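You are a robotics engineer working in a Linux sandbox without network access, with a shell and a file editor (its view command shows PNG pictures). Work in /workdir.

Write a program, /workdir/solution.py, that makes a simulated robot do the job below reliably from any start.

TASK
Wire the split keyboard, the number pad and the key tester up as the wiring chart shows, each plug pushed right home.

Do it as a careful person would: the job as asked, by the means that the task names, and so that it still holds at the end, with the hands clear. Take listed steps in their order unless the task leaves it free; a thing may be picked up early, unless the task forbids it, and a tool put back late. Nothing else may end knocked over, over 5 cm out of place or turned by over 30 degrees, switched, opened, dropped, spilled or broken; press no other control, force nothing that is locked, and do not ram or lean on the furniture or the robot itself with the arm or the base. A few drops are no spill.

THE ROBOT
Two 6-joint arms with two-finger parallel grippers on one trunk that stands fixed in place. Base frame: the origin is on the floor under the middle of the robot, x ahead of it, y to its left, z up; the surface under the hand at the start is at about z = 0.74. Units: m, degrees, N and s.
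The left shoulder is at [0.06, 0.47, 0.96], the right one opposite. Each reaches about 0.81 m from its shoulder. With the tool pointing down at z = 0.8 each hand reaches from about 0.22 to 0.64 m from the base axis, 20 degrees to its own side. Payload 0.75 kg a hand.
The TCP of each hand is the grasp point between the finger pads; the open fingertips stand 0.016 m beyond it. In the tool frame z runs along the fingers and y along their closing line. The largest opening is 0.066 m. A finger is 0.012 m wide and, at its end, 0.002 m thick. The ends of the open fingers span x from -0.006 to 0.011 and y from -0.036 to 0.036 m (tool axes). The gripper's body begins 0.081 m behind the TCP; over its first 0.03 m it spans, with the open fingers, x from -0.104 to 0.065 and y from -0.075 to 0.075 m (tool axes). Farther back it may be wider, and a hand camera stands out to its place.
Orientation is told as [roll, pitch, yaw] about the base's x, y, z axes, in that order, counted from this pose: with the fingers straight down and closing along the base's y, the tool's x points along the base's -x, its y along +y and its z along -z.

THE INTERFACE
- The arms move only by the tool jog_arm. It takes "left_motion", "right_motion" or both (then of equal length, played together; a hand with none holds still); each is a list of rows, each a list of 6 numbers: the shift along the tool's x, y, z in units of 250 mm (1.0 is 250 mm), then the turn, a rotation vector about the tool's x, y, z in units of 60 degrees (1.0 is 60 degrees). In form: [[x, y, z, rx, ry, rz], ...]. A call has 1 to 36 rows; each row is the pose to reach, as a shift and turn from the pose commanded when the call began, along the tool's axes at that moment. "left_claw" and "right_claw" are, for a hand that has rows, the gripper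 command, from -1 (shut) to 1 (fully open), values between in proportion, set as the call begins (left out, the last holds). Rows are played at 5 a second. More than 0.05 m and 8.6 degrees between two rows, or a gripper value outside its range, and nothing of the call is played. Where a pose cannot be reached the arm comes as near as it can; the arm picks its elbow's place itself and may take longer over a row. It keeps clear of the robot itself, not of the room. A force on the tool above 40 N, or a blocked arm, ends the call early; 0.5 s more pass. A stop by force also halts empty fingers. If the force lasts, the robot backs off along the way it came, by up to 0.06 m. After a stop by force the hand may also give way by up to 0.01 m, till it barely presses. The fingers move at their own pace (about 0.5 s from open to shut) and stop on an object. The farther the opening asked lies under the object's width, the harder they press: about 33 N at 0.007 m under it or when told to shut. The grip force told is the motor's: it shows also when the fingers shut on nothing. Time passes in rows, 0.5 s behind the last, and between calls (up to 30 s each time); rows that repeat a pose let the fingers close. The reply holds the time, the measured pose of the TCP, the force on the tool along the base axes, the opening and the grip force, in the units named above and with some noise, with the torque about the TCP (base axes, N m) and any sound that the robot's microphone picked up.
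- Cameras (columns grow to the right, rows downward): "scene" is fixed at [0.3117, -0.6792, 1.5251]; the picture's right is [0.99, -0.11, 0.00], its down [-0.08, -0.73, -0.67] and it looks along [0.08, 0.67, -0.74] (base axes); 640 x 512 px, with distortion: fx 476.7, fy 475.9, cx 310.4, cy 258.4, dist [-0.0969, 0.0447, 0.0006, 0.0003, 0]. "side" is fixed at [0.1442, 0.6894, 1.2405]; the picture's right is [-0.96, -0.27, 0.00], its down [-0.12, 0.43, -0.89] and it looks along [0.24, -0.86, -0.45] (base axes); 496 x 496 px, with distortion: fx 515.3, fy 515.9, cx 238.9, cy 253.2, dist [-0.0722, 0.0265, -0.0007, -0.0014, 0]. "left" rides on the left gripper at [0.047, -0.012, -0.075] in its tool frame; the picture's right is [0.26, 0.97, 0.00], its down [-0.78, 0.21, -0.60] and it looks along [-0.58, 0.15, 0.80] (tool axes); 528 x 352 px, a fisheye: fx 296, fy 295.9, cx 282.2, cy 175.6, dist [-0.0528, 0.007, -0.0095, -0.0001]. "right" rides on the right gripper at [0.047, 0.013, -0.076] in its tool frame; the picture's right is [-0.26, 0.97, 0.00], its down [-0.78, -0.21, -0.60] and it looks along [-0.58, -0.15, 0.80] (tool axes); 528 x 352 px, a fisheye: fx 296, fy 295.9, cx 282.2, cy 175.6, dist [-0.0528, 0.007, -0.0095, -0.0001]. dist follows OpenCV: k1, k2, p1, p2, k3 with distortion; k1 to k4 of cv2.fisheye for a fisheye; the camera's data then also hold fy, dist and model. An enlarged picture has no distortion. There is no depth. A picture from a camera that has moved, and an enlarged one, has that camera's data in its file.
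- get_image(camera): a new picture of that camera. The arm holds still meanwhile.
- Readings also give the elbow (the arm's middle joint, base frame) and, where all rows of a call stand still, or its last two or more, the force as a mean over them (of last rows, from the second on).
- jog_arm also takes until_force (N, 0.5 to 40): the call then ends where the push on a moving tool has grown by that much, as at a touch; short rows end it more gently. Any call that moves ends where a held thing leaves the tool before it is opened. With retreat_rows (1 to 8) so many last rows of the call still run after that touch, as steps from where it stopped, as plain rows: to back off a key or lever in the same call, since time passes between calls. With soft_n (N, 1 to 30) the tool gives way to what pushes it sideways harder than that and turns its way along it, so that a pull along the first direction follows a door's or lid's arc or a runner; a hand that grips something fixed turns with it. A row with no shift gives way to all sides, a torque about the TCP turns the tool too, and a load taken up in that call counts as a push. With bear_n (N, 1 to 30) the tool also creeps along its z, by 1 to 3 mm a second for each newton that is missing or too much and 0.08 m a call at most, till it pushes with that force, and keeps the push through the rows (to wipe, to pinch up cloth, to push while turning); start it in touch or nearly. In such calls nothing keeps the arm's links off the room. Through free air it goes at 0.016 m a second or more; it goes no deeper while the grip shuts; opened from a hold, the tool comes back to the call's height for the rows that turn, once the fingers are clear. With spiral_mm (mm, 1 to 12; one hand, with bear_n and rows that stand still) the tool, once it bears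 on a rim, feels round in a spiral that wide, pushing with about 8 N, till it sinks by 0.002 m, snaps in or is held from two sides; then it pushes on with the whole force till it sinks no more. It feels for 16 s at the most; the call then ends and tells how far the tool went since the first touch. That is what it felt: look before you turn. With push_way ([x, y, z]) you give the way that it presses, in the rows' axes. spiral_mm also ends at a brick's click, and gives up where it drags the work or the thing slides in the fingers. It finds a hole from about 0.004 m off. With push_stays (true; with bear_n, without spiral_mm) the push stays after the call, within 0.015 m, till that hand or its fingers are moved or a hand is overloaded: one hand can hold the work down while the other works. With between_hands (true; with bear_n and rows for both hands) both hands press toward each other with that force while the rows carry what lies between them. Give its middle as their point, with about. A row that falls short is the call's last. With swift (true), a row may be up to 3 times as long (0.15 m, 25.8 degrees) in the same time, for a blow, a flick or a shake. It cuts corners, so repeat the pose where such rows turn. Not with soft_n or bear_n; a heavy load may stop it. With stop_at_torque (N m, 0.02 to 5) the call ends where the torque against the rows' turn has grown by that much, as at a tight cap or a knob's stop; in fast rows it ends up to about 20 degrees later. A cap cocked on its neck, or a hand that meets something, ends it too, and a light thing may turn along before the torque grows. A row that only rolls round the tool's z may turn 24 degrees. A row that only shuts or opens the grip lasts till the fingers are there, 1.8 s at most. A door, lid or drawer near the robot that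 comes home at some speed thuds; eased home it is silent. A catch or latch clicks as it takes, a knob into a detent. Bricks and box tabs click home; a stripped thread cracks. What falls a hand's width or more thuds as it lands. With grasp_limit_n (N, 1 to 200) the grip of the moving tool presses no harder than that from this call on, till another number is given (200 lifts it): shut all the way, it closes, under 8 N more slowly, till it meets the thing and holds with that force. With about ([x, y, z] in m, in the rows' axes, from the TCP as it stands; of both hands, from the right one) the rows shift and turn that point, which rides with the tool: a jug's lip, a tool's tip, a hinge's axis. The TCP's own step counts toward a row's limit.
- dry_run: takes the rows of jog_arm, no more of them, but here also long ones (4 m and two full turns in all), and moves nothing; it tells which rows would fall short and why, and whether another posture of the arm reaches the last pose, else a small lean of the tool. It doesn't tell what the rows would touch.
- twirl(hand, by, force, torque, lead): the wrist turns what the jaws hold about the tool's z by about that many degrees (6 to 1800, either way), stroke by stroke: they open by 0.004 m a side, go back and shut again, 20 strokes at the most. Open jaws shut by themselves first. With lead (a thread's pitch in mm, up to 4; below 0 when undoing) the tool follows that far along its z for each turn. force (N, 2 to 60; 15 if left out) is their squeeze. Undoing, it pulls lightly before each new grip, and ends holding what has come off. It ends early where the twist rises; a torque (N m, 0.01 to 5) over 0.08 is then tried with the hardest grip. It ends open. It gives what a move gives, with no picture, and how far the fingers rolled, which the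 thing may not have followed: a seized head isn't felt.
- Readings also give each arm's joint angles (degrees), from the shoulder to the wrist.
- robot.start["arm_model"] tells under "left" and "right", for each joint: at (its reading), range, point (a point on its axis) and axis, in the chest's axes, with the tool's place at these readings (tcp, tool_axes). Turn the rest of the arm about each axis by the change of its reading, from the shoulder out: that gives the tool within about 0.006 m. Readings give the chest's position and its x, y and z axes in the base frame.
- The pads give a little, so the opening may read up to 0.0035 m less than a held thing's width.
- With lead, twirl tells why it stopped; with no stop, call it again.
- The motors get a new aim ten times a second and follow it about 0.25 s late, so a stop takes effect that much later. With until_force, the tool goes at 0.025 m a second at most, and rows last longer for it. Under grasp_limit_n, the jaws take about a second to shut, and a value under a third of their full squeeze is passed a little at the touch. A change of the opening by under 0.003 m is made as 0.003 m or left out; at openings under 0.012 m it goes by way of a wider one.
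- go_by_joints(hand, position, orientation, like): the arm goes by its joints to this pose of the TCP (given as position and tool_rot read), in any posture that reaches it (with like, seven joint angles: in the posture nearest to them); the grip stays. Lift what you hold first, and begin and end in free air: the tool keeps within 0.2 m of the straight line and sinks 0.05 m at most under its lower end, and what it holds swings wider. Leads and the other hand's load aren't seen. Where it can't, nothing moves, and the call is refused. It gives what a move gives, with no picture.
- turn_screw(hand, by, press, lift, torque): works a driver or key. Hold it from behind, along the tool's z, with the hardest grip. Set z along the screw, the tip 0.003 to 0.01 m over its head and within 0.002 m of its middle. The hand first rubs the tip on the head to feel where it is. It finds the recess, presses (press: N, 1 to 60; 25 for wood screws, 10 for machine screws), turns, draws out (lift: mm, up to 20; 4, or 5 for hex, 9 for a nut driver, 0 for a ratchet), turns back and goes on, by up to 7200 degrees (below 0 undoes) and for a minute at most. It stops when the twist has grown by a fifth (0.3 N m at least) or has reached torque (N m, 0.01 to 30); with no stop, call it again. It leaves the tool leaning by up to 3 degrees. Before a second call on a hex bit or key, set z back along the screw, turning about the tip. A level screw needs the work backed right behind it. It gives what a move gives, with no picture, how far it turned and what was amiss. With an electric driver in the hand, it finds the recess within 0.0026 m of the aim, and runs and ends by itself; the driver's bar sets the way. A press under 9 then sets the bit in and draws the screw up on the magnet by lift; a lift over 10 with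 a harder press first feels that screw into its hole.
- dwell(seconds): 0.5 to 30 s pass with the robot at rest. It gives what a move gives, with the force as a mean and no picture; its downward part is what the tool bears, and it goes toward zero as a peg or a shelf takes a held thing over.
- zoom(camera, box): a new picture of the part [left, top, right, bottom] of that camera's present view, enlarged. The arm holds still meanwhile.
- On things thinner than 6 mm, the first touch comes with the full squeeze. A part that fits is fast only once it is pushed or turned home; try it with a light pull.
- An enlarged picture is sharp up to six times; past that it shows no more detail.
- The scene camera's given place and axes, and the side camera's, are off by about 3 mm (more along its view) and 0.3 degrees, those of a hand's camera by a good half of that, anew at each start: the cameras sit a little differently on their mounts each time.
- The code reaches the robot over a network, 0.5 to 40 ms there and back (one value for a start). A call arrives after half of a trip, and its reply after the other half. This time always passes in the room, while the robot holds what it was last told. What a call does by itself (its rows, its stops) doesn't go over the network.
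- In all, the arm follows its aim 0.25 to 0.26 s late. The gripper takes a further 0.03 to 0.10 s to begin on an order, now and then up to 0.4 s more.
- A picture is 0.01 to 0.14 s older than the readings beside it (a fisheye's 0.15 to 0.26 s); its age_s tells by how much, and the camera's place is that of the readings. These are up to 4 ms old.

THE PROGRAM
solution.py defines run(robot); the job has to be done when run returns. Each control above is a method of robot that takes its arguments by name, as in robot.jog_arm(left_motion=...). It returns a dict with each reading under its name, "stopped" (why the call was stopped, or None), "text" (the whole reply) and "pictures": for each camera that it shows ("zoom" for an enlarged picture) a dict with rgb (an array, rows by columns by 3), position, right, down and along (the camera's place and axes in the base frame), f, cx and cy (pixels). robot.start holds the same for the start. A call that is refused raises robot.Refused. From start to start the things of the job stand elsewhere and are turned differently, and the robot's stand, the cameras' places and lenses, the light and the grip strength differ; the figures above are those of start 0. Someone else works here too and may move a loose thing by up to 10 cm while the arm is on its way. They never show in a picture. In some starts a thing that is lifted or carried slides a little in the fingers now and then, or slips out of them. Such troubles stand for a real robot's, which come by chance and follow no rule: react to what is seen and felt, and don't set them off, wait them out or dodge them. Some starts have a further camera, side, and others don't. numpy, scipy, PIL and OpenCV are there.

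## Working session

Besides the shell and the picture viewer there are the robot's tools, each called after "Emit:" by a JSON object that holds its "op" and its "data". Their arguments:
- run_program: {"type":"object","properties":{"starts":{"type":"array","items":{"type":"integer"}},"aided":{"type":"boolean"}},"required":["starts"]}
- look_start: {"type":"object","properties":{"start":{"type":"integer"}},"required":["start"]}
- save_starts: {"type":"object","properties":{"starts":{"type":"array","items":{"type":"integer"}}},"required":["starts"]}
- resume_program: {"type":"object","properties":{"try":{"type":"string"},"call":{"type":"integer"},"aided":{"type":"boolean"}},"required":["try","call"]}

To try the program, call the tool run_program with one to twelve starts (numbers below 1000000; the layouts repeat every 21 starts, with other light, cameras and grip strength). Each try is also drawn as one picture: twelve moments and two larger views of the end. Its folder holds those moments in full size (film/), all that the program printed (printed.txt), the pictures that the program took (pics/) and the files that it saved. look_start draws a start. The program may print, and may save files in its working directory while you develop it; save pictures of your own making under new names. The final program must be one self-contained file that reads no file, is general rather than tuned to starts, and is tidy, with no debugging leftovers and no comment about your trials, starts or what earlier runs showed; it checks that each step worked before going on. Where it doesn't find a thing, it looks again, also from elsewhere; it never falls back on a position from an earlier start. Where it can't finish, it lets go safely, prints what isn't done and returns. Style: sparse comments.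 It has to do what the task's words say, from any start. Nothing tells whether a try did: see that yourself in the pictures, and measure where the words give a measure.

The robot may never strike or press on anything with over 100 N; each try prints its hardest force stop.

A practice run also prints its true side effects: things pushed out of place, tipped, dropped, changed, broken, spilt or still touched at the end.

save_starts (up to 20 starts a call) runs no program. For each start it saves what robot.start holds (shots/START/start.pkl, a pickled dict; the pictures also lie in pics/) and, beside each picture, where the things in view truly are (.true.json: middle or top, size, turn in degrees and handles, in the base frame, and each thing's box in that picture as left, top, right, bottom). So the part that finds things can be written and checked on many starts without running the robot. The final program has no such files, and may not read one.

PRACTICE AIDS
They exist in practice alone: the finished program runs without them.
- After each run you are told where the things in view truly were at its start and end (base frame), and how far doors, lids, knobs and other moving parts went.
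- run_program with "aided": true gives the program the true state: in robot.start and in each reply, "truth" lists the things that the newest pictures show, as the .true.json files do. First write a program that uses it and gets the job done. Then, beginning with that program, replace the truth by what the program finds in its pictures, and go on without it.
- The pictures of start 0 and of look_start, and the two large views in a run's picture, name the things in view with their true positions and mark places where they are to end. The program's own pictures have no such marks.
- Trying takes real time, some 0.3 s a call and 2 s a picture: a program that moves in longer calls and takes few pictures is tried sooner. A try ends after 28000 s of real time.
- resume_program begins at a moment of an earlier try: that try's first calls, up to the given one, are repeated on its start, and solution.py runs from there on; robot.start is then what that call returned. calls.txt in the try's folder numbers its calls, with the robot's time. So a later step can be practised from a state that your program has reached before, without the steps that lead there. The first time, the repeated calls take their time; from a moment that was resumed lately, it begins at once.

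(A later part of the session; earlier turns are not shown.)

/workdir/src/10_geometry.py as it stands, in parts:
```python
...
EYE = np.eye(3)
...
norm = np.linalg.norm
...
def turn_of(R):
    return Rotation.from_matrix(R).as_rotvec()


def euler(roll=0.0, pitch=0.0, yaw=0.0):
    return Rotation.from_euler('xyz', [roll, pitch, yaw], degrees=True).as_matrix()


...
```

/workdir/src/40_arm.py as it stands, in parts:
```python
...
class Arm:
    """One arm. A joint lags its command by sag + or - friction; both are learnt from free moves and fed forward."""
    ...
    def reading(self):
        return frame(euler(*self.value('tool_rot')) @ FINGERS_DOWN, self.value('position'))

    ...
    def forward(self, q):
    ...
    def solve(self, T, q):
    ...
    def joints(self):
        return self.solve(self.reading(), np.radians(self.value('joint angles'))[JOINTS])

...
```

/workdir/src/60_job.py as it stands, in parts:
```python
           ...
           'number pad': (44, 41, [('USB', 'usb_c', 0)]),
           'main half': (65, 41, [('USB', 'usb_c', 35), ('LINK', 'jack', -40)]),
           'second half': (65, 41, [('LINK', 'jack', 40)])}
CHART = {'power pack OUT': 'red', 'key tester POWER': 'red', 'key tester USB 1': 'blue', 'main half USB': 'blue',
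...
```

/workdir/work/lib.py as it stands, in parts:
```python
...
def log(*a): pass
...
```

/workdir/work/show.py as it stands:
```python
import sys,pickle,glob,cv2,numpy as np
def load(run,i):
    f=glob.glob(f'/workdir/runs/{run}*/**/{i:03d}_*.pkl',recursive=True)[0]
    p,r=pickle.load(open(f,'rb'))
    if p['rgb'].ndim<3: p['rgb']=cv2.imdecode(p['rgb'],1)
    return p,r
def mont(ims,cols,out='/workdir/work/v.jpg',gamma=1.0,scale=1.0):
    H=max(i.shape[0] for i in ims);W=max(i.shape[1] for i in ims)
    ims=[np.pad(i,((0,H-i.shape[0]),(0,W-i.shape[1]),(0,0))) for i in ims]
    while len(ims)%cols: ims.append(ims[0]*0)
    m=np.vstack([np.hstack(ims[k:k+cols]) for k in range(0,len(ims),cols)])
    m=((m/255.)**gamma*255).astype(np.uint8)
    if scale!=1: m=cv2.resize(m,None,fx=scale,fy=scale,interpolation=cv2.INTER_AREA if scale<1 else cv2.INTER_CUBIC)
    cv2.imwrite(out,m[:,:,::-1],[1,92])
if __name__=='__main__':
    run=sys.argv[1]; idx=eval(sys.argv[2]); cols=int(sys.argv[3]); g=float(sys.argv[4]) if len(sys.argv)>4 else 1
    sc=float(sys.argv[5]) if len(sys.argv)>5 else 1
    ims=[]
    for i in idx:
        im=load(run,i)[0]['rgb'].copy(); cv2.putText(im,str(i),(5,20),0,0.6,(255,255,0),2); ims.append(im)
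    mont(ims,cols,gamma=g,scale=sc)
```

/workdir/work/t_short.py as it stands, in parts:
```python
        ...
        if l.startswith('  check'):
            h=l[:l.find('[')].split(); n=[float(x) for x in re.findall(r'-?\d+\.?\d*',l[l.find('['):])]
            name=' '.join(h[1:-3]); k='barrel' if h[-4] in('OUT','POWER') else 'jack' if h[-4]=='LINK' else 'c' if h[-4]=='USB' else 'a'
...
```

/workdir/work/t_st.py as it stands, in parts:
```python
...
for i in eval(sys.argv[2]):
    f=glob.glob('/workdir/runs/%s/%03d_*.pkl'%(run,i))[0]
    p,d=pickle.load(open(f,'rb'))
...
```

```bash
cd /workdir && sed -n 270,300p runs/019_start10/calls.txt | cut -c1-250; grep -h "\[.* jog_arm\|go_by" runs/01[5-9]*/log.txt | sed 's/^ *\[[0-9]* //; s/t=[0-9.]*\]//; s/[0-9]\+/N/g' | sort | uniq -c | sort -rn | cut -c1-300
```

```text
270 324.5 s jog_arm
271 325.6 s jog_arm
272 326.7 s jog_arm
273 328.2 s jog_arm
274 328.2 s zoom
275 329.2 s jog_arm
276 332.0 s jog_arm
277 332.0 s zoom
278 335.4 s jog_arm
279 337.5 s jog_arm
280 337.5 s zoom
281 340.3 s jog_arm
282 340.3 s zoom
283 344.3 s jog_arm
284 344.3 s zoom
285 345.3 s jog_arm
286 347.1 s jog_arm
287 347.1 s zoom
288 350.8 s jog_arm
289 350.8 s zoom
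290 350.9 s zoom
291 352.1 s jog_arm
292 354.4 s jog_arm
293 354.4 s zoom
294 357.8 s jog_arm
295 358.5 s jog_arm
296 358.5 s zoom
297 361.1 s jog_arm
298 363.6 s jog_arm
299 363.6 s zoom
300 365.0 s jog_arm
    151 jog_arm  heard: snap
     10 jog_arm  stops so far: N, the hardest at N N stopped in row N (left hand): the force on the tool passed its limit at N N (the readings are from after the stop); the commanded pose is now the measured one
      4 jog_arm  heard: pop
      1 jog_arm  stops so far: N, the hardest at N N stopped in row N (right hand): the force on the tool passed its limit at N N (the readings are from after the stop); the commanded pose is now the measured one
      1 jog_arm  stopped in row N (right hand): the held thing left the tool; the commanded pose is now the measured one
      1 jog_arm  stopped in row N (left hand): the held thing left the tool; the commanded pose is now the measured one
      1 jog_arm  heard: snap stops so far: N stopped in row N (left hand): the arm was blocked; the commanded pose is now the measured one
```

```bash
cd /workdir && grep -rh "every row\|fell short\|fall short\|falls short" runs/*/printed.txt runs/*/log.txt 2>/dev/null | sed 's/[0-9]\+/N/g' | cut -c1-300 | sort | uniq -c | sort -rn | head; ls runs/019_start10 | grep -v pkl | head -50; python3 - <<'E'
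import pickle
p,d=pickle.load(open('/workdir/runs/019_start10/070_left.pkl','rb'))
print(d.keys()); print(d['text'][:1500])
E
```

```text
      1 every row is in reach
calls.txt
film
film.png
first.st
log.txt
pics
printed.txt
solution.py
state_0000.st
state_0183.st
state_0229.st
state_0274.st
state_0290.st
state_0301.st
state_0356.st
state_0383.st
state_0443.st
state_0476.st
state_0498.st
state_0521.st
state_0543.st
state_0564.st
state_0590.st
state_0638.st
state_0686.st
state_0704.st
state_0726.st
state_0743.st
state_0790.st
state_0807.st
state_0890.st
state_0912.st
state_0932.st
state_0948.st
state_0995.st
dict_keys(['stopped', 'text', 'time', 'left_position', 'left_tool_rot', 'left_contact_force', 'left_wrist_torque', 'left_width', 'left_grip_force', 'left_joint angles', 'left_elbow', 'right_position', 'right_tool_rot', 'right_contact_force', 'right_wrist_torque', 'right_width', 'right_grip_force', 'right_joint angles', 'right_elbow', 'chest position', 'chest axes', 'truth', "right joints allow a turn about the tool's z of", 'left_mean force', 'right_mean force', "left joints allow a turn about the tool's z of", '1.75 times; it has an f, cx and cy of its own', '1.73 times; it has an f, cx and cy of its own', '1.68 times; it has an f, cx and cy of its own', '1.65 times; it has an f, cx and cy of its own', '1.76 times; it has an f, cx and cy of its own', '1.70 times; it has an f, cx and cy of its own', '1.66 times; it has an f, cx and cy of its own', '3.00 times; it has an f, cx and cy of its own', '2.89 times; it has an f, cx and cy of its own', '2.94 times; it has an f, cx and cy of its own', '2.97 times; it has an f, cx and cy of its own', '2.98 times; it has an f, cx and cy of its own', '3.08 times; it has an f, cx and cy of its own', '3.06 times; it has an f, cx and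 cy of its own', '3.09 times; it has an f, cx and cy of its own', '3.04 times; it has an f, cx and cy of its own', '3.13 times; it has an f, cx and cy of its own', '1.78 times; it has an f, cx and cy of its own', '1.77 times; it has an f, cx and cy of its own', '1.81 times; it has an f, cx and cy of its own', '1.79 times; it has an f, cx and cy of its own', '2.90 times; it has an f, cx and cy of its own', '2.16 times; it has an f, cx and cy of its own', '3.73 times; it has an f, cx and cy of its own', '2.70 times; it has an f, cx and cy of its own', '2.91 times; it has an f, cx and cy of its own', '3.12 times; it has an f, cx and cy of its own', '3.35 times; it has an f, cx and cy of its own', '3.40 times; it has an f, cx and cy of its own', 'heard', '2.47 times; it has an f, cx and cy of its own', '1.80 times; it has an f, cx and cy of its own', '2.37 times; it has an f, cx and cy of its own', '3.74 times; it has an f, cx and cy of its own', '2.87 times; it has an f, cx and cy of its own', '3.10 times; it has an f, cx and cy of its own', '3.28 times; it has an f, cx and cy of its own', '3.53 times; it has an f, cx and cy of its own', '3.58 times; it has an f, cx and cy of its own', '2.49 times; it has an f, cx and cy of its own', '1.84 times; it has an f, cx and cy of its own', '2.07 times; it has an f, cx and cy of its own', '2.74 times; it has an f, cx and cy of its own', '3.87 times; it has an f, cx and cy of its own', '3.33 times; it has an f, cx and cy of its own', '3.64 times; it has an f, cx and cy of its own', '2.51 times; it has an f, cx and cy of its own', '2.09 times; it has an f, cx and cy of its own', 'right hand out of reach, approached as far as the arm can', '1.60 times; it has an f, cx and cy of its own', 'left hand out of reach, approached as far as the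 arm can', 'pose', 'tool', 'balance', 'side', 'offset'])
1.84 times; it has an f, cx and cy of its own
```

```bash
cd /workdir && python3 - <<'E'
import pickle,glob
from collections import Counter
for run in sorted(glob.glob('runs/01[5-9]*')):
    seen={}
    for f in sorted(glob.glob(run+'/*.pkl')):
        p,d=pickle.load(open(f,'rb'))
        for k,v in d.items():
            if 'times;' in k or k.startswith(('left_','right_','chest')) or k in ('stopped','text','time','truth','pose','tool','balance','side','offset','heard') or 'joints allow' in k: continue
            if seen.get(k)!=v:
                seen[k]=v; print(run[5:],f[-13:-4],k,'=',str(v)[:250])
E
```

```text
015_start0 /011_left stops so far = 1, the hardest at 40 N
015_start0 /011_left stopped in row 3 (left hand) = the force on the tool passed its limit at 40 N (the readings are from after the stop); the commanded pose is now the measured one
016_start20 /164_left stopped in row 4 (right hand) = the held thing left the tool; the commanded pose is now the measured one
016_start5 /015_left left hand out of reach, approached as far as the arm can = row 1 (row 1: joint 2 at its end (1 is at the shoulder); short by 0.003 m and 0.0 degrees)
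017_start4 /283_left stops so far = 1
017_start4 /283_left stopped in row 4 (left hand) = the arm was blocked; the commanded pose is now the measured one
017_start6 /158_left stops so far = 1, the hardest at 59 N
017_start6 /158_left stopped in row 1 (left hand) = the force on the tool passed its limit at 59 N (the readings are from after the stop); the commanded pose is now the measured one
018_start1 /110_left stops so far = 1, the hardest at 40 N
018_start1 /110_left stopped in row 3 (left hand) = the force on the tool passed its limit at 40 N (the readings are from after the stop); the commanded pose is now the measured one
019_start10 068_right right hand out of reach, approached as far as the arm can = row 14 (row 14: joint 2 at its end (1 is at the shoulder); short by 0.002 m and 3.0 degrees)
019_start10 /070_left right hand out of reach, approached as far as the arm can = row 3 (row 3: joint 2 at its end (1 is at the shoulder); short by 0.008 m and 3.0 degrees)
019_start10 /070_left left hand out of reach, approached as far as the arm can = row 8 (row 8: the arm would meet the other arm; short by 0.007 m and 0.0 degrees)
019_start10 071_right right hand out of reach, approached as far as the arm can = row 1 (row 1: joint 2 at its end (1 is at the shoulder); short by 0.035 m and 0.0 degrees)
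019_start10 /073_left right hand out of reach, approached as far as the arm can = row 8 (row 8: joint 2 at its end (1 is at the shoulder); short by 0.036 m and 2.0 degrees)
019_start10 /073_left stops so far = 1, the hardest at 46 N
019_start10 /073_left stopped in row 9 (right hand) = the force on the tool passed its limit at 46 N (the readings are from after the stop); the commanded pose is now the measured one
019_start10 /126_left stops so far = 2, the hardest at 52 N
019_start10 /126_left stopped in row 3 (left hand) = the force on the tool passed its limit at 52 N (the readings are from after the stop); the commanded pose is now the measured one
019_start10 /194_left stops so far = 3, the hardest at 52 N
019_start10 /194_left stopped in row 1 (left hand) = the force on the tool passed its limit at 46 N (the readings are from after the stop); the commanded pose is now the measured one
019_start12 /057_left stopped in row 7 (left hand) = the held thing left the tool; the commanded pose is now the measured one
019_start14 /032_left stops so far = 1, the hardest at 40 N
019_start14 /032_left stopped in row 4 (left hand) = the force on the tool passed its limit at 40 N (the readings are from after the stop); the commanded pose is now the measured one
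019_start14 /054_left stops so far = 2, the hardest at 42 N
019_start14 /054_left stopped in row 5 (left hand) = the force on the tool passed its limit at 42 N (the readings are from after the stop); the commanded pose is now the measured one
019_start14 /130_left stops so far = 3, the hardest at 42 N
019_start14 /170_left stops so far = 4, the hardest at 42 N
019_start14 /246_left stops so far = 5, the hardest at 42 N
```

```bash
cd /workdir && cat work/lib.py | head -60; python3 - <<'E'
import pickle
p,d=pickle.load(open('/workdir/runs/019_start14/003_left.pkl','rb'))
for t in d['truth']: print(str(t)[:330])
s=pickle.load(open('/workdir/runs/019_start14/first.st','rb'))
print(s['arm_model']['left']['range'],s['arm_model']['right']['range'])
E
grep -v "cand" runs/019_start14/log.txt | head -40 | cut -c1-200
```

```text
import glob,sys
sys.path.insert(0,'/workdir/work')
from show import load,mont
for _f in sorted(glob.glob('/workdir/src/[1-9]*.py')): exec(compile(open(_f).read(),_f,'exec'))
np.set_printoptions(precision=4,suppress=True,linewidth=200)
def dots(im,uv,c=(0,255,0),r=1):
    for u in uv.reshape(-1,2):
        if np.abs(u).max()<5000: cv2.circle(im,(int(round(u[0]*16)),int(round(u[1]*16))),int(r*16*0.7),c,-1,cv2.LINE_AA,4)
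def drawplug(im,v,T,kind):
    dots(im,silhouette(v,T,body_points(kind))[1]); dots(im,silhouette(v,T,pin_points(kind))[1],(255,0,255)); dots(im,silhouette(v,T,sleeve_points(kind))[1],(0,255,255))
def log(*a): pass
def view_of(run,i):
    pic,r=load(run,i); v=View(pic); v.pose=r['pose']; v.tool=r['tool']; v.balance=r['balance']; v.r=r; v.pic=pic
    hide_fingers(v,r[r['side']+'_width'],r['offset'],1.2*MM); return v
def outline(im,v):
    cs,_=cv2.findContours(v.hidden,cv2.RETR_LIST,cv2.CHAIN_APPROX_NONE); cv2.drawContours(im,cs,-1,(255,128,0),1)
{'name': 'red cable', 'centre': [0.344, 0.296, 0.743], 'corners': [[0.295, 0.32, 0.742], [0.305, 0.258, 0.742], [0.425, 0.259, 0.745], [0.409, 0.357, 0.745]], 'top_z': 0.745}
{'name': 'red plug', 'centre': [0.429, 0.361, 0.745], 'size': [0.011, 0.011, 0.045], 'yaw': -81.0, 'tilt': 90, 'foot_top_z': [0.74, 0.751]}
{'name': 'red plug', 'centre': [0.445, 0.262, 0.745], 'size': [0.011, 0.011, 0.045], 'yaw': -81.0, 'tilt': 90, 'foot_top_z': [0.74, 0.751]}
{'name': 'yellow cable', 'centre': [0.387, 0.164, 0.743], 'corners': [[0.344, 0.131, 0.742], [0.459, 0.111, 0.744], [0.463, 0.211, 0.744], [0.348, 0.2, 0.742]], 'top_z': 0.744}
{'name': 'yellow plug', 'centre': [0.483, 0.21, 0.744], 'size': [0.016, 0.009, 0.044], 'yaw': -92.0, 'tilt': 90, 'foot_top_z': [0.74, 0.749]}
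{'name': 'yellow plug', 'centre': [0.478, 0.11, 0.744], 'size': [0.013, 0.008, 0.042], 'yaw': -92.0, 'tilt': 90, 'foot_top_z': [0.74, 0.748]}
{'name': 'blue cable', 'centre': [0.36, 0.075, 0.743], 'corners': [[0.322, 0.001, 0.742], [0.435, -0.028, 0.744], [0.457, 0.16, 0.744], [0.348, 0.162, 0.746]], 'top_z': 0.746}
{'name': 'blue plug', 'centre': [0.477, 0.158, 0.744], 'size': [0.016, 0.009, 0.044], 'yaw': -96.0, 'tilt': 90, 'foot_top_z': [0.74, 0.749]}
{'name': 'blue plug', 'centre': [0.454, -0.03, 0.744], 'size': [0.013, 0.008, 0.042], 'yaw': -96.0, 'tilt': 90, 'foot_top_z': [0.74, 0.748]}
{'name': 'green cable', 'centre': [0.353, -0.184, 0.743], 'corners': [[0.299, -0.17, 0.742], [0.34, -0.238, 0.742], [0.442, -0.188, 0.745], [0.39, -0.102, 0.745]], 'top_z': 0.745}
{'name': 'green plug', 'centre': [0.41, -0.091, 0.745], 'size': [0.01, 0.01, 0.049], 'yaw': -59.0, 'tilt': 90, 'foot_top_z': [0.74, 0.75]}
{'name': 'green plug', 'centre': [0.461, -0.176, 0.745], 'size': [0.01, 0.01, 0.049], 'yaw': -59.0, 'tilt': 90, 'foot_top_z': [0.74, 0.75]}
{'name': 'number pad', 'centre': [0.573, 0.096, 0.761], 'size': [0.088, 0.1, 0.041], 'yaw': -89.0, 'tilt': 0, 'foot_top_z': [0.74, 0.781]}
{'name': 'key tester', 'centre': [0.589, 0.232, 0.767], 'size': [0.13, 0.1, 0.055], 'yaw': -85.0, 'tilt': 0, 'foot_top_z': [0.74, 0.795]}
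{'name': 'main keyboard half', 'centre': [0.571, -0.045, 0.761], 'size': [0.13, 0.1, 0.041], 'yaw': -86.0, 'tilt': 0, 'foot_top_z': [0.74, 0.781]}
{'name': 'power pack', 'centre': [0.591, 0.355, 0.773], 'size': [0.06, 0.1, 0.066], 'yaw': -83.0, 'tilt': 0, 'foot_top_z': [0.74, 0.806]}
[[-175.0, 175.0], [-104.0, 70.0], [0.0, 0.0], [2.0, 178.0], [-175.0, 175.0], [-105.0, 126.0], [-175.0, 175.0]] [[-175.0, 175.0], [-104.0, 70.0], [0.0, 0.0], [2.0, 178.0], [-175.0, 175.0], [-105.0, 126.0], [-175.0, 175.0]]
ROUND 0 call 0
pic 0 call 4 t 6
  sockets barrel [532.9 309.1 766.5] -6.0 [-2.3 2.5 -0.1]
pic 1 call 6 t 8
  sockets barrel [528.4 225.9 766.5] -7.6 barrel [550.3 302.1 767.5] -4.7 [-3.3 4. -0.2]
pic 2 call 8 t 10
  sockets barrel [545.  222.7 766.5] -6.2 usb_a [534.8 139.5 766.6] -6.8 usb_a [539.6 181.1 766.7] -6.2 [-3.5 4.9 -0.2]
pic 3 call 10 t 13
  sockets usb_c [515.9  53.4 753.8] -10.2 usb_a [557.2 180.6 765.7] -5.3 usb_a [552.3 138.7 766. ] -5.2 [-3.5 5.5 -0.2]
pic 4 call 12 t 15
  sockets usb_c [531.1  54.5 752.5] -8.7 [-3.4 6.5 -0.2]
pic 5 call 16 t 22
  sockets [0. 0. 0.]
pic 6 call 18 t 24
  sockets [0. 0. 0.]
pic 7 call 20 t 26
  sockets jack [535.8 -166.2  750.2] 8.0 [-0.3 0.1 -0. ]
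pic 8 call 22 t 29
  sockets jack [521.2 -82.6 751.1] 7.3 jack [542.5 -166.   749.5] 7.5 [-0.1 0.1 -0. ]
pic 9 call 24 t 31
  sockets usb_c [516.4  -7.1 752.1] 7.5 jack [528.4 -81.6 750.7] 7.0 [0. -0.1 -0. ]
pic 10 call 27 t 37
  sockets barrel [546.9 329.  769. ] -4.4 [-6.1 4.2 -0.4]
pic 11 call 30 t 40
  sockets [-6.1 4.2 -0.4]
pic 12 call 32 t 42
  sockets [-6.1 4.2 -0.4]
pic 13 call 34 t 43
  sockets [-6.1 4.2 -0.4]
pic 14 call 36 t 44
  sockets [-6.1 4.2 -0.4]
pic 15 call 38 t 46
  sockets [-6.1 4.2 -0.4]
pic 16 call 40 t 48
  sockets [-6.1 4.2 -0.4]
pic 17 call 42 t 49
  sockets [-6.1 4.2 -0.4]
SETBACK power pack OUT is not as it was
ROUND 1 call 42
pic 18 call 44 t 52
```

```bash
cd /workdir && cat > work/t_twist.py <<'E'
import sys,re,glob,pickle
from lib import *
np.set_printoptions(precision=1,suppress=True,linewidth=200)
names={'power pack':'power pack','key tester':'key tester','number pad':'number pad','main half':'main keyboard half','second half':'second keyboard half'}
class FakeRig: pass
for d in sorted(glob.glob('/workdir/runs/01[789]*')):
    first=d+'/first.st'
    try: st=pickle.load(open(first,'rb'))
    except: st=pickle.load(open('/workdir/runs/019_start14/first.st','rb'))
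    rig=FakeRig(); rig.reply=st
    arms={s:Arm(rig,s) for s in ('left','right')}
    data={'left':[],'right':[]}; pic=None; cands=[]
    for l in open(d+'/log.txt'):
        w=l.split()
        if not w: continue
        if w[0]=='pic': pic=int(w[1]); cands=[]
        elif w[0]=='cand':
            n=[float(x) for x in re.findall(r'-?\d+\.?\d*',l[l.find('['):])]
            if n[7]>0.9 and n[8]>0.85 and n[9]>0.95: cands.append((w[1],n))
        elif w[0]=='sockets' and cands:
            f=glob.glob(d+'/%03d_*.pkl'%pic)[0]
            p,r=pickle.load(open(f,'rb')); side=r['side']
            devs=[t for t in r['truth'] if t['name'] in names.values()]
            for kind,n in cands:
                if not devs: continue
                t=min(devs,key=lambda t:max(0,abs(t['centre'][1]-n[1]/1e3)-t['size'][0]/2+0.01))
                S=euler(*n[3:6]); true=euler(0,0,t['yaw']+90)
                rig.reply={**st,**r}
                Rr=arms[side].reading()[:3,:3]
                Rt=true@S.T@r['tool'][:3,:3]
                J=arms[side].forward(arms[side].joints())[1][3:]
                data[side].append((turn_of(Rt@Rr.T),Rr,J))
    for side,D in data.items():
        if len(D)<8 or d.endswith('14'): pass
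        if len(D)<8: continue
        e=np.degrees(np.array([x[0] for x in D]))
        out=[]
        for name,A in (('base',[EYE for x in D]),('tool',[x[1] for x in D]),('spin',[np.c_[EYE[:,:2],x[1][:,2]] for x in D]),('wrist',[x[2][:,3:] for x in D]),('joints',[x[2][:,[0,1,3,4,5]] for x in D])):
            A=np.vstack(A); c=np.linalg.solve(A.T@A+0.01*np.eye(A.shape[1]),A.T@e.ravel()); res=(e.ravel()-A@c).reshape(-1,3)
            out.append('%s %s'%(name,res.std(0)))
        print(d[-11:],side[0],len(D),e.mean(0),*out,c)
E
cd work && python3 t_twist.py
```

```text
/017_start1 l 48 [-2.7  1.2  5. ] base [0.3 0.3 0.3] tool [0.1 0.3 0.3] spin [0.1 0.3 0.3] wrist [0.1 0.2 0.3] joints [0.1 0.1 0.3] [-0.4  1.7  2.3 -1.8  3.8]
/017_start1 r 12 [-0.4  2.  -1.9] base [0.3 0.1 0.3] tool [0.2 0.1 0.3] spin [0.2 0.1 0.3] wrist [0.2 0.2 0.2] joints [0.2 0.2 0.2] [0.8 0.1 1.4 1.9 1.7]
/017_start2 l 22 [-1.6  2.2  3. ] base [0.2 0.3 0.3] tool [0.1 0.3 0.3] spin [0.1 0.3 0.3] wrist [0.2 0.2 0.3] joints [0.2 0.2 0.3] [0.4 0.8 2.9 0.  1.7]
/017_start2 r 38 [-2.3 -1.   5.7] base [0.2 0.3 0.4] tool [0.2 0.3 0.4] spin [0.2 0.3 0.4] wrist [0.2 0.1 0.3] joints [0.2 0.1 0.3] [ 1.4  2.  -2.6 -1.5 -2.6]
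/017_start4 l 81 [-0.1 -0.4 -3.7] base [0.5 0.3 0.4] tool [0.4 0.3 0.4] spin [0.4 0.3 0.5] wrist [0.3 0.2 0.4] joints [0.3 0.2 0.4] [ 0.5  0.4  0.1 -1.2 -3.2]
/017_start4 r 14 [-1.5  1.4  0.4] base [0.2 0.3 0.4] tool [0.2 0.3 0.4] spin [0.2 0.3 0.4] wrist [0.3 0.2 0.4] joints [0.3 0.2 0.4] [ 0.6 -0.2  0.2  2.2 -0.3]
/017_start6 l 23 [ 2.8  0.6 -3.3] base [0.2 0.6 0.5] tool [0.2 0.5 0.4] spin [0.2 0.5 0.4] wrist [0.4 0.2 0.3] joints [0.3 0.2 0.3] [ 1.1  0.7 -1.8  1.5 -1.3]
/017_start6 r 16 [-0.6  2.7  1.5] base [0.3 0.2 0.5] tool [0.3 0.2 0.5] spin [0.3 0.2 0.5] wrist [0.3 0.3 0.4] joints [0.3 0.3 0.4] [ 0.3  1.   2.5  0.8 -2.8]
/017_start8 l 21 [-1.3  0.5  1.3] base [0.3 0.4 0.5] tool [0.2 0.4 0.5] spin [0.2 0.4 0.5] wrist [0.2 0.2 0.5] joints [0.2 0.2 0.5] [-0.2  0.9  1.4 -1.3  0.5]
/017_start8 r 12 [ 2.1  2.1 -2.6] base [0.3 0.3 0.5] tool [0.2 0.3 0.5] spin [0.2 0.3 0.5] wrist [0.3 0.1 0.3] joints [0.3 0.1 0.3] [ 0.5 -0.1  3.2  0.1  1.6]
/017_start9 l 22 [0.9 1.6 1.3] base [0.3 0.4 0.4] tool [0.3 0.4 0.4] spin [0.3 0.4 0.5] wrist [0.3 0.2 0.5] joints [0.3 0.2 0.5] [0.8 1.7 0.  0.4 2. ]
/017_start9 r 12 [-2.4  3.3  3. ] base [0.3 0.2 0.4] tool [0.2 0.2 0.4] spin [0.2 0.1 0.4] wrist [0.2 0.2 0.3] joints [0.2 0.2 0.3] [ 0.5  0.9  2.4  2.3 -4.3]
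/018_start1 l 20 [-2.5  1.   5.2] base [0.4 0.4 0.5] tool [0.2 0.4 0.5] spin [0.2 0.4 0.5] wrist [0.2 0.2 0.4] joints [0.2 0.2 0.4] [-0.6  1.2  2.4 -1.5  3.5]
/018_start1 r 12 [-0.5  2.  -2. ] base [0.3 0.1 0.2] tool [0.2 0.1 0.2] spin [0.2 0.1 0.3] wrist [0.2 0.2 0.3] joints [0.2 0.2 0.3] [1.2 0.1 1.3 2.  2.2]
/018_start4 l 22 [ 0.2 -0.4 -3.5] base [0.5 0.3 0.4] tool [0.4 0.3 0.4] spin [0.4 0.2 0.5] wrist [0.4 0.2 0.4] joints [0.4 0.2 0.4] [ 0.3  0.5  0.  -1.2 -3.1]
/018_start4 r 14 [-1.5  1.5  0.4] base [0.2 0.3 0.4] tool [0.2 0.3 0.4] spin [0.2 0.3 0.4] wrist [0.2 0.2 0.4] joints [0.2 0.2 0.4] [ 1.  -0.1  0.1  2.3  0.2]
019_start10 l 26 [-3.9  0.5  4.4] base [0.4 0.6 0.4] tool [0.3 0.5 0.4] spin [0.3 0.6 0.4] wrist [0.2 0.5 0.3] joints [0.3 0.3 0.3] [-1.7  2.6  2.4 -4.8  2.5]
019_start10 r 17 [ 2.5  2.  -2.6] base [0.2 0.6 0.5] tool [0.2 0.6 0.4] spin [0.2 0.6 0.4] wrist [0.2 0.1 0.3] joints [0.2 0.2 0.3] [ 0.7 -1.   3.8  0.8  1.1]
019_start11 l 20 [ 1.1  0.7 -4. ] base [0.3 0.2 0.4] tool [0.3 0.2 0.4] spin [0.3 0.2 0.4] wrist [0.4 0.2 0.4] joints [0.4 0.2 0.4] [ 0.9  2.2 -0.1 -1.4 -2.9]
019_start11 r 13 [1.  1.5 1.7] base [0.2 0.3 0.4] tool [0.2 0.3 0.4] spin [0.2 0.3 0.4] wrist [0.2 0.1 0.3] joints [0.2 0.1 0.3] [ 0.7  0.4  2.5 -0.5 -2.3]
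019_start12 l 20 [-1.8 -0.3  2.3] base [0.4 0.3 0.4] tool [0.3 0.4 0.4] spin [0.3 0.4 0.4] wrist [0.2 0.3 0.4] joints [0.2 0.3 0.4] [-0.   1.1  0.7 -2.3  2.4]
019_start12 r 13 [-0.5  1.7  3.1] base [0.3 0.2 0.4] tool [0.2 0.2 0.4] spin [0.2 0.2 0.4] wrist [0.2 0.2 0.3] joints [0.2 0.2 0.3] [ 0.1  1.1  1.8 -0.3 -4.2]
019_start13 l 22 [1.1 0.5 0.2] base [0.2 0.4 0.6] tool [0.2 0.4 0.6] spin [0.2 0.4 0.6] wrist [0.3 0.2 0.5] joints [0.3 0.2 0.5] [ 0.7 -0.2 -1.   1.4  1.3]
019_start13 r 12 [-0.5  2.1 -0.7] base [0.3 0.2 0.4] tool [0.2 0.2 0.4] spin [0.2 0.2 0.5] wrist [0.3 0.2 0.4] joints [0.3 0.2 0.4] [0.5 0.7 1.6 1.1 0.2]
019_start14 l 448 [-4.3  5.   9.9] base [0.5 0.8 2.1] tool [0.4 0.8 2.1] spin [0.3 0.8 2.1] wrist [0.4 0.5 2.4] joints [0.5 0.3 2.4] [ 3.1  2.6  7.3 -0.5  8.7]
019_start14 r 215 [-0.  -0.1 -2.9] base [0.3 0.4 0.5] tool [0.3 0.4 0.5] spin [0.3 0.4 0.5] wrist [0.3 0.3 0.5] joints [0.3 0.3 0.5] [ 6.6  1.6 -0.8 -0.5 10.1]
019_start16 l 18 [-0.4  0.4 -1.4] base [0.3 0.2 0.4] tool [0.3 0.2 0.4] spin [0.3 0.2 0.4] wrist [0.3 0.2 0.4] joints [0.3 0.2 0.4] [ 0.9  1.2  0.5 -1.3 -0.6]
019_start16 r 17 [0.8 2.7 0.3] base [0.2 0.3 0.5] tool [0.2 0.3 0.5] spin [0.2 0.3 0.5] wrist [0.2 0.3 0.4] joints [0.3 0.2 0.3] [ 0.8  0.2  3.5  0.7 -1.7]
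```

```bash
cd /workdir && awk '/^pic 212 /,/^pic 219 /' runs/019_start10/log.txt | cut -c1-200; echo ...; awk '/^pic 244 /,/^pic 254 /' runs/019_start10/log.txt | cut -c1-200; cd work && python3 show.py 019_start10 "[214,215,216,245,246,247,250,251,252]" 3 0.8 0.8
```

```text
pic 212 call 813 t 1048
    cand usb_a [499.3 121.8 767. ] [-0.1 0.9 -4.2] 0.85 1.00 0.93 1.00
  sockets usb_a [499.8 121.9 767.6] -4.2 [-4.3 0.7 -0. ]
pic 213 call 816 t 1051
  plug blue usb_a [401.1 22.2 748.5] [-50.3 0.2 1.9] 1.77 0.89
pic 214 call 818 t 1053
  plug blue usb_a [404.5 25. 747.1] [-49. 3.2 2.5] 1.77 0.72
  strands 437 12.0 0 [-49. 3.2 2.5]
  down [1.6 0.9 0.5] [-1.7 2.7 1. ]
  grip 15.7 21.7
pic 215 call 827 t 1065
  hand [-6.5 -2.3 14.7] [0.1 15.3 -0.2] 0.47
pic 216 call 829 t 1068
  hand [-6.7 -2. 14.6] [0.1 14.6 0.3] 0.47
  sock [0.4 0. -0.3] 0.83 1.00 [86.1 78.1] TIP [-20. 1.2 1.3] [-0.5 -1. 1.4]
pic 217 call 831 t 1070
  hand [-7.4 -3.1 16.8] [-0.4 8.5 -2.1] 0.53
  sock [-0.4 0.6 0.1] 0.80 1.00 [84.6 57.7] TIP [-11.6 -1.2 -0.5] [-0.2 -6.2 -2.2]
pic 218 call 834 t 1074
  hand [-7.3 -3. 16.6] [-0.5 8.4 -1.9] 0.54
  sock [-0.9 -0.4 1.2] 0.78 0.96 [81.5 39.6] TIP [-5.5 0. -0.7] [-0.5 -0.4 0.7]
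  glide -6.5 [-5.5 0. -0.7]
  glide -4.5 [-2.6 -0.2 2.2]
pic 219 call 837 t 1077
...
pic 244 call 899 t 1147
    cand usb_a [499.9 122. 767.7] [0.3 -0.4 -4. ] 0.88 1.00 0.94 1.00
  sockets usb_a [499.7 121.9 767.4] -4.0 [-4.5 1. -0. ]
pic 245 call 902 t 1150
  plug blue usb_a [437.3 123.4 747. ] [-30.3 0.4 20.4] 1.77 0.90
pic 246 call 904 t 1152
  plug blue usb_a [438.1 125.9 748.5] [-30.3 0.8 20. ] 1.80 0.94
  strands 842 0.0 0 [-30.3 0.8 20. ]
  down [2.1 -1.3 2.8] [-0.2 1.6 3. ]
  grip 0.0 17.6
SETBACK the blue plug was not gripped cleanly
ROUND 23 call 912
pic 247 call 914 t 1166
pic 248 call 916 t 1168
pic 249 call 918 t 1172
  plug blue usb_a [438.4 107.3 745.2] [-0.6 0.8 19.5] 1.74 0.80
JOB key tester USB 1 [438.4 107.3 745.2] [-0.6 0.8 19.5] 2.53 left -12 0.0 0
pic 250 call 920 t 1174
    cand usb_a [498.9 121.6 767.5] [-0.7 0.6 -4.4] 0.85 1.00 0.92 1.00
  sockets usb_a [499.2 121.9 767.8] -4.4 [-3.9 0.4 -0. ]
pic 251 call 923 t 1178
  plug blue usb_a [435.8 122. 746.9] [-30.1 0. 19.8] 1.80 0.96
pic 252 call 925 t 1180
  plug blue usb_a [437. 124.3 748.2] [-29.4 0.7 19.5] 1.80 0.99
  strands 946 0.0 0 [-29.4 0.7 19.5]
  down [1.2 -0.7 0.1] [-1.5 0.5 0.5]
  grip 0.0 17.4
SETBACK the blue plug was not gripped cleanly
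ROUND 24 call 932
pic 253 call 935 t 1194
  plug blue usb_a [429.8 109.1 744.5] [0.1 0.1 19.8] 1.75 0.84
JOB key tester USB 1 [429.8 109.1 744.5] [0.1 0.1 19.8] 2.58 left -16 0.0 0
DRAG blue
pic 254 call 937 t 1197
```

View /workdir/work/v.jpg

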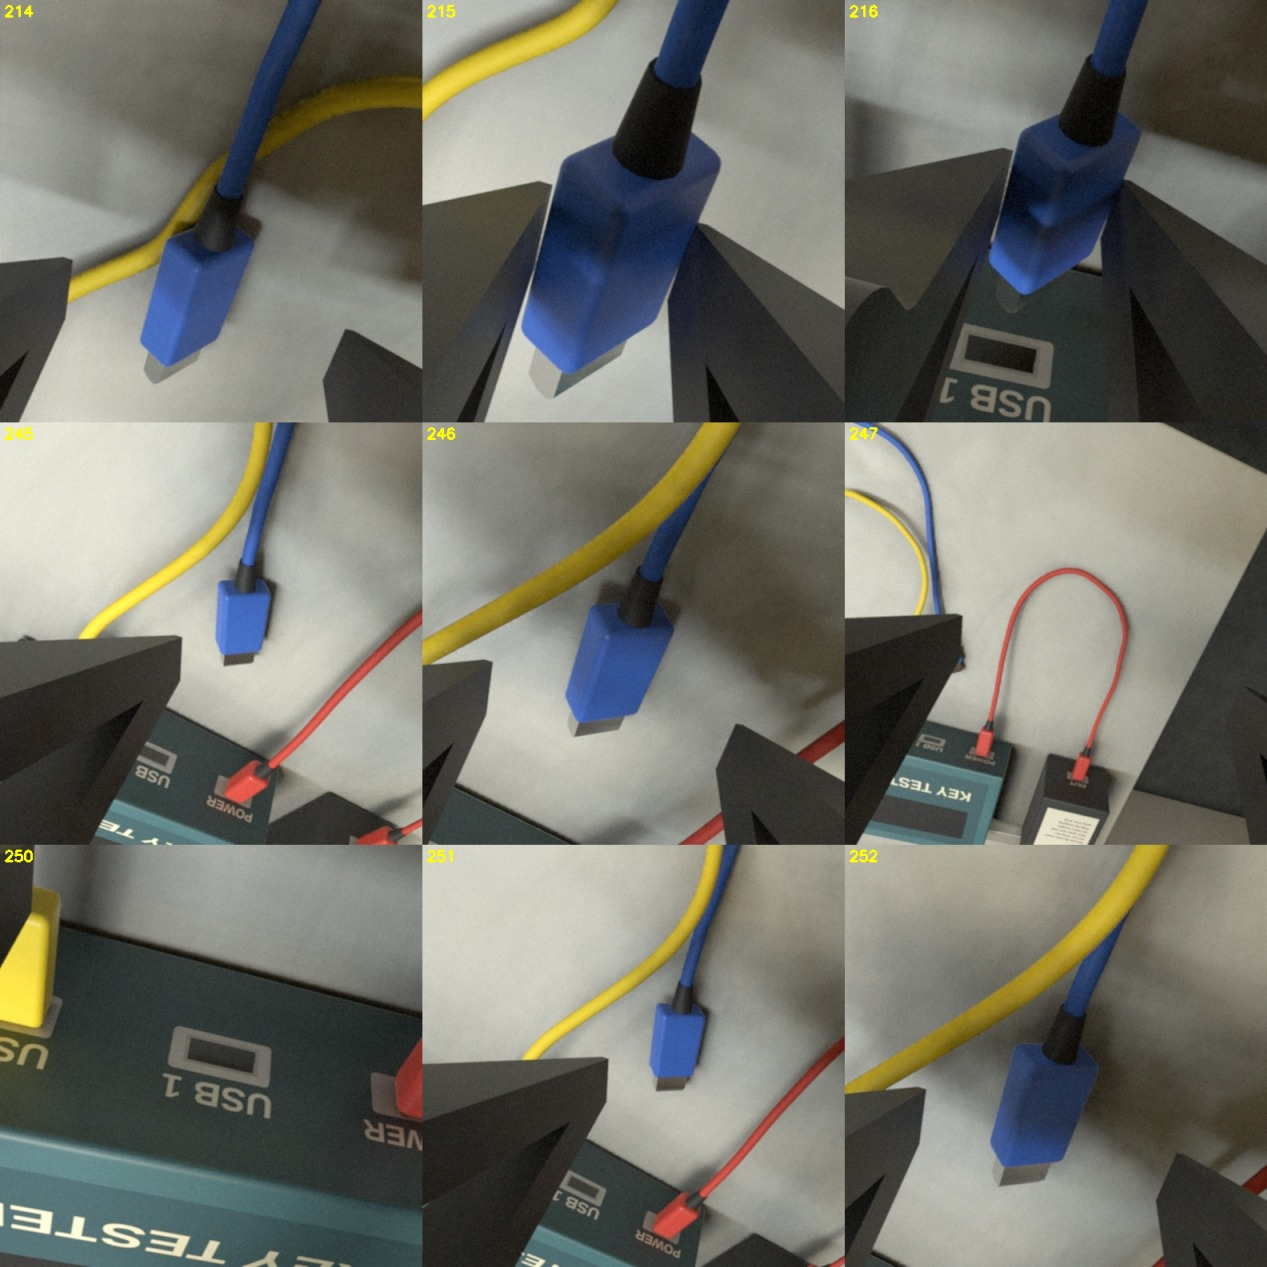

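```bash
cd /workdir && cat > work/t_moved.py <<'E'
import pickle,glob,sys,numpy as np
for run in sorted(sum([glob.glob('/workdir/runs/'+a+'*') for a in sys.argv[1:]],[])):
    last={}; out=[]; shut=-99
    fs=sorted(glob.glob(run+'/*.pkl'))
    prev=None
    for i,f in enumerate(fs):
        p,d=pickle.load(open(f,'rb'))
        if min(d['left_width'],d['right_width'])<0.05: shut=i
        for t in d.get('truth',[]):
            if 'cable' in t['name'] or 'centre' not in t: continue
            c=np.array(t['centre']); key=(t['name'],tuple(t.get('size',())))
            olds=last.setdefault(key,[])
            twin=t['name'] in ('red plug','green plug')
            if len(olds)<(2 if twin else 1) and all(np.linalg.norm(o[0]-c)>0.012 for o in olds) and i<24: olds.append([c,i]); continue
            if not olds: olds.append([c,i]); continue
            o=min(olds,key=lambda o:np.linalg.norm(o[0]-c)); dist=np.linalg.norm(o[0]-c)
            dev='plug' not in t['name']
            if (dev and (dist>0.03 or c[0]<o[0][0]-0.006 or abs(c[1]-o[0][1])>0.012)) or (not dev and dist>0.012 and shut<o[1]): out.append('%s@%d-%d %s'%(t['name'],o[1],i,((c-o[0])*1e3).round()))
            o[0],o[1]=c,i
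    print(run[14:],out[:6])
E
python3 work/t_moved.py 015 016 017 018 019; grep -h "hand \[" runs/01[789]*/log.txt | awk '{print $NF}' | sort -n | awk '{a[NR]=$1} END{for(i=0;i<=20;i++) printf "%s ", a[int(1+i*(NR-1)/200)]; print "median", a[int(NR/2)]}'
```

```text
015_start0 ['red plug@111-111 [  0. -81.   0.]', 'red plug@111-112 [ 0. 81.  0.]', 'red plug@112-112 [  0. -81.   0.]', 'red plug@112-113 [ 0. 81.  0.]', 'red plug@113-113 [  0. -81.   0.]', 'red plug@113-114 [ 0. 81.  0.]']
015_start3 []
015_start7 ['red plug@144-144 [  1. -77.   0.]', 'red plug@144-145 [-1. 77.  0.]', 'red plug@145-145 [  1. -77.   0.]', 'red plug@145-146 [-1. 77.  0.]', 'red plug@146-146 [  1. -77.   0.]', 'red plug@146-147 [-1. 77.  0.]']
016_start15 []
016_start20 ['red plug@60-60 [ -1. -82.   0.]', 'red plug@60-61 [ 1. 82.  0.]', 'red plug@61-61 [ -1. -82.   0.]', 'red plug@61-62 [ 1. 82.  0.]', 'red plug@62-62 [ -1. -82.   0.]', 'red plug@62-63 [ 1. 82.  0.]']
016_start3 ['red plug@67-67 [  0. -77.   0.]', 'red plug@67-68 [ 0. 77.  0.]', 'red plug@68-68 [  0. -77.   0.]', 'red plug@68-69 [ 0. 77.  0.]', 'red plug@69-69 [  0. -77.   0.]', 'red plug@69-70 [ 0. 77.  0.]']
016_start5 ['green plug@153-153 [ -1. -85.   0.]', 'green plug@153-154 [ 1. 85.  0.]', 'green plug@154-154 [ -1. -85.   0.]', 'green plug@154-155 [ 1. 85.  0.]', 'green plug@155-155 [ -1. -85.   0.]', 'green plug@155-156 [ 1. 85.  0.]']
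017_start1 ['red plug@102-102 [  2. -76.   1.]', 'red plug@102-103 [-2. 76. -1.]', 'red plug@103-103 [  2. -76.   1.]', 'red plug@103-104 [-2. 76. -1.]', 'red plug@104-104 [  2. -76.   1.]', 'red plug@104-105 [-2. 76. -1.]']
017_start2 ['red plug@57-57 [  0. -79.  -1.]', 'red plug@57-58 [ 0. 79.  1.]', 'red plug@58-58 [  0. -79.  -1.]', 'red plug@58-59 [ 0. 79.  1.]', 'red plug@59-59 [  0. -79.  -1.]', 'red plug@59-60 [ 0. 79.  1.]']
017_start4 ['green plug@105-105 [ -1. -94.   0.]', 'green plug@105-106 [ 1. 94.  0.]', 'green plug@106-106 [ -1. -94.   0.]', 'green plug@106-107 [ 1. 94.  0.]', 'green plug@107-107 [ -1. -94.   0.]', 'green plug@107-108 [ 1. 94.  0.]']
017_start6 ['green plug@143-143 [ 46. -36.  10.]', 'green plug@143-144 [-46.  36. -10.]', 'green plug@144-144 [ 46. -36.  10.]', 'green plug@144-145 [-46.  36. -10.]', 'green plug@145-145 [ 46. -36.  10.]', 'green plug@145-146 [-46.  36. -10.]']
017_start8 ['green plug@136-136 [  0. -75.   0.]', 'green plug@136-137 [ 0. 75.  0.]', 'green plug@137-137 [  0. -75.   0.]', 'green plug@137-138 [ 0. 75.  0.]', 'green plug@138-138 [  0. -75.   0.]', 'green plug@138-139 [ 0. 75.  0.]']
017_start9 ['green plug@134-134 [  0. -76.   0.]', 'green plug@134-135 [ 0. 76.  0.]', 'green plug@135-135 [  0. -76.   0.]', 'green plug@135-136 [ 0. 76.  0.]', 'green plug@136-136 [  0. -76.   0.]', 'green plug@136-137 [ 0. 76.  0.]']
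018_start1 ['green plug@138-138 [  0. -75.   0.]', 'green plug@138-139 [ 0. 75.  0.]', 'green plug@139-139 [  0. -75.   0.]', 'green plug@139-140 [ 0. 75.  0.]', 'green plug@140-140 [  0. -75.   0.]', 'green plug@140-141 [ 0. 75.  0.]']
018_start4 ['red plug@82-82 [  0. -92.  -1.]', 'red plug@82-83 [ 0. 92.  1.]', 'red plug@83-83 [  0. -92.  -1.]', 'red plug@83-84 [ 0. 92.  1.]', 'red plug@84-84 [  0. -92.  -1.]', 'red plug@84-85 [ 0. 92.  1.]']
019_start10 ['red plug@48-48 [  0. -86.   0.]', 'red plug@48-49 [ 0. 86.  0.]', 'red plug@49-49 [  0. -86.   0.]', 'red plug@49-50 [ 0. 86.  0.]', 'red plug@50-50 [  0. -86.   0.]', 'red plug@50-51 [ 0. 86.  0.]']
019_start11 []
019_start12 ['red plug@49-49 [  0. -78.   0.]', 'red plug@49-50 [ 0. 78.  0.]', 'red plug@50-50 [  0. -78.   0.]', 'red plug@50-51 [ 0. 78.  0.]', 'red plug@51-51 [  0. -78.   0.]', 'red plug@51-52 [ 0. 78.  0.]']
019_start13 ['red plug@51-51 [  0. -78.   0.]', 'red plug@51-52 [ 0. 78.  0.]', 'red plug@52-52 [  0. -78.   0.]', 'red plug@52-53 [ 0. 78.  0.]', 'red plug@53-53 [  0. -78.   0.]', 'red plug@53-54 [ 0. 78.  0.]']
019_start14 []
019_start16 ['red plug@78-78 [  0. -81.   0.]', 'red plug@78-79 [ 0. 81.  0.]', 'red plug@79-79 [  0. -81.   0.]', 'red plug@79-80 [ 0. 81.  0.]', 'red plug@80-80 [  0. -81.   0.]', 'red plug@80-81 [ 0. 81.  0.]']
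0.38 0.49 0.50 0.51 0.52 0.53 0.53 0.54 0.55 0.59 0.63 0.66 0.66 0.69 0.70 0.71 0.72 0.72 0.73 0.73 0.73 median 0.90
```

```bash
cd /workdir && ls shots/3 shots/3/pics | head -20; cat > work/t_moved.py <<'E'
import pickle,glob,sys,json,numpy as np
for run in sorted(sum([glob.glob('/workdir/runs/'+a+'*') for a in sys.argv[1:]],[])):
    n=int(run.split('start')[1])%21
    init=json.load(open(glob.glob('/workdir/shots/%d/pics/*scene*.true.json'%n)[0]))
    init=init if isinstance(init,list) else [v for v in init.values() if isinstance(v,list)][0]
    known={}
    for t in init:
        if 'cable' not in t['name'] and 'centre' in t: known.setdefault(t['name'],[]).append(np.array(t['centre']))
    out=[]; touched=set(); cur=None; picjob={}
    for l in open(run+'/log.txt'):
        w=l.split()
        if w and w[0]=='pic': picjob[int(w[1])]=cur
        if w and w[0]=='down': cur=True
    firstdown=min([k for k,v in picjob.items() if v] or [999])
    held=set()
    for i,f in enumerate(sorted(glob.glob(run+'/*.pkl'))):
        p,d=pickle.load(open(f,'rb'))
        for t in d.get('truth',[]):
            if 'cable' in t['name'] or 'centre' not in t: continue
            c=np.array(t['centre']); olds=known.setdefault(t['name'],[c])
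            o=min(olds,key=lambda o:np.linalg.norm(o-c)); dist=np.linalg.norm(o-c)
            near=min(np.linalg.norm(np.array(d[s+'_position'])-c) for s in ('left','right'))
            if 'plug' in t['name']:
                if near<0.03 and min(d['left_width'],d['right_width'])<0.03: held.add(t['name'])
                if dist>0.012 and t['name'] not in held: out.append('%s@%d %s'%(t['name'],i,((c-o)*1e3).round())); olds.append(c)
            elif dist>0.003:
                if dist>0.03 or c[0]<o[0]-0.006 or abs(c[1]-o[1])>0.012: out.append('%s@%d %s'%(t['name'],i,((c-o)*1e3).round()))
                known[t['name']]=[c]
    print(run[14:],firstdown,out[:6])
E
python3 work/t_moved.py 015 016 017 018 019
```

```text
shots/3:
pics
start.pkl

shots/3/pics:
000_left.json
000_left.png
000_left.true.json
000_right.json
000_right.png
000_right.true.json
000_scene.json
000_scene.png
000_scene.true.json
000_side.json
000_side.png
000_side.true.json
015_start0 29 []
015_start3 999 []
015_start7 29 ['blue plug@30 [-2. 57.  0.]', 'blue plug@37 [ 8. 10.  0.]', 'blue plug@61 [ 19. -15.   1.]']
016_start15 30 []
016_start20 27 ['green plug@105 [28. 42.  0.]', 'green plug@107 [10. 11.  0.]']
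016_start3 29 []
016_start5 28 ['blue plug@82 [-51.  25.   0.]', 'green plug@89 [ 34. 100.   1.]', 'green plug@117 [-9. 32. -1.]', 'green plug@120 [16. -3.  0.]']
017_start1 27 []
017_start2 28 []
017_start4 28 []
017_start6 29 []
017_start8 28 []
017_start9 27 []
018_start1 27 ['red plug@75 [  1. -21.   6.]', 'red plug@76 [-20. -57.   0.]', 'red plug@76 [  3. -54.  -3.]']
018_start4 28 ['blue plug@44 [17.  3.  1.]', 'blue plug@62 [10.  8.  0.]']
019_start10 28 []
019_start11 29 []
019_start12 28 []
019_start13 28 ['yellow plug@45 [17.  5.  0.]', 'green plug@87 [ 4. 78.  0.]', 'green plug@94 [-2. 30.  0.]', 'green plug@100 [-8.  6. 34.]', 'green plug@101 [31. 73.  1.]', 'green plug@103 [15.  1.  0.]']
019_start14 999 []
019_start16 27 []
```

```bash
cd /workdir && for f in runs/01[6789]*/log.txt; do awk -v f=$f '$1=="grip"{g=$2;n=1} $1=="hand"{if(n==1)print $NF,g,f; n=0}' $f; done | sort -n | head -12; echo;  for f in runs/01[6789]*/log.txt; do awk '$1=="grip"{print $2}' $f; done | sort -n | uniq -c | awk '{printf "%s:%s ",$2,$1}'; cat work/ed.py
```

```text
0.47 14.9 runs/016_start3/log.txt
0.47 15.7 runs/019_start10/log.txt
0.50 15.4 runs/017_start4/log.txt
0.51 16.3 runs/017_start1/log.txt
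0.55 12.0 runs/017_start1/log.txt
0.55 12.0 runs/018_start1/log.txt
0.57 11.9 runs/016_start15/log.txt
0.59 15.0 runs/019_start11/log.txt
0.60 14.9 runs/017_start1/log.txt
0.63 14.9 runs/019_start12/log.txt
0.64 12.0 runs/017_start6/log.txt
0.64 12.0 runs/019_start10/log.txt

0.0:8 2.2:1 2.5:1 2.6:1 2.8:2 3.1:2 7.2:1 7.9:9 8.8:34 8.9:13 9.0:13 9.1:1 9.2:1 9.7:1 9.8:5 9.9:23 10.0:6 10.1:7 11.8:5 11.9:19 12.0:14 12.2:2 12.3:1 14.8:10 14.9:15 15.0:12 15.1:14 15.4:2 15.7:1 16.3:1 16.6:7 16.8:7 def sub(path, old, new):
    s=open('/workdir/'+path).read()
    assert s.count(old)==1, (s.count(old),old)
    open('/workdir/'+path,'w').write(s.replace(old,new))
def between(path, a, b, new):
    s=open('/workdir/'+path).read()
    i=s.index(a); j=s.index(b,i+1) if b else len(s)
    open('/workdir/'+path,'w').write(s[:i]+new+s[j:])
J='src/60_job.py'
```

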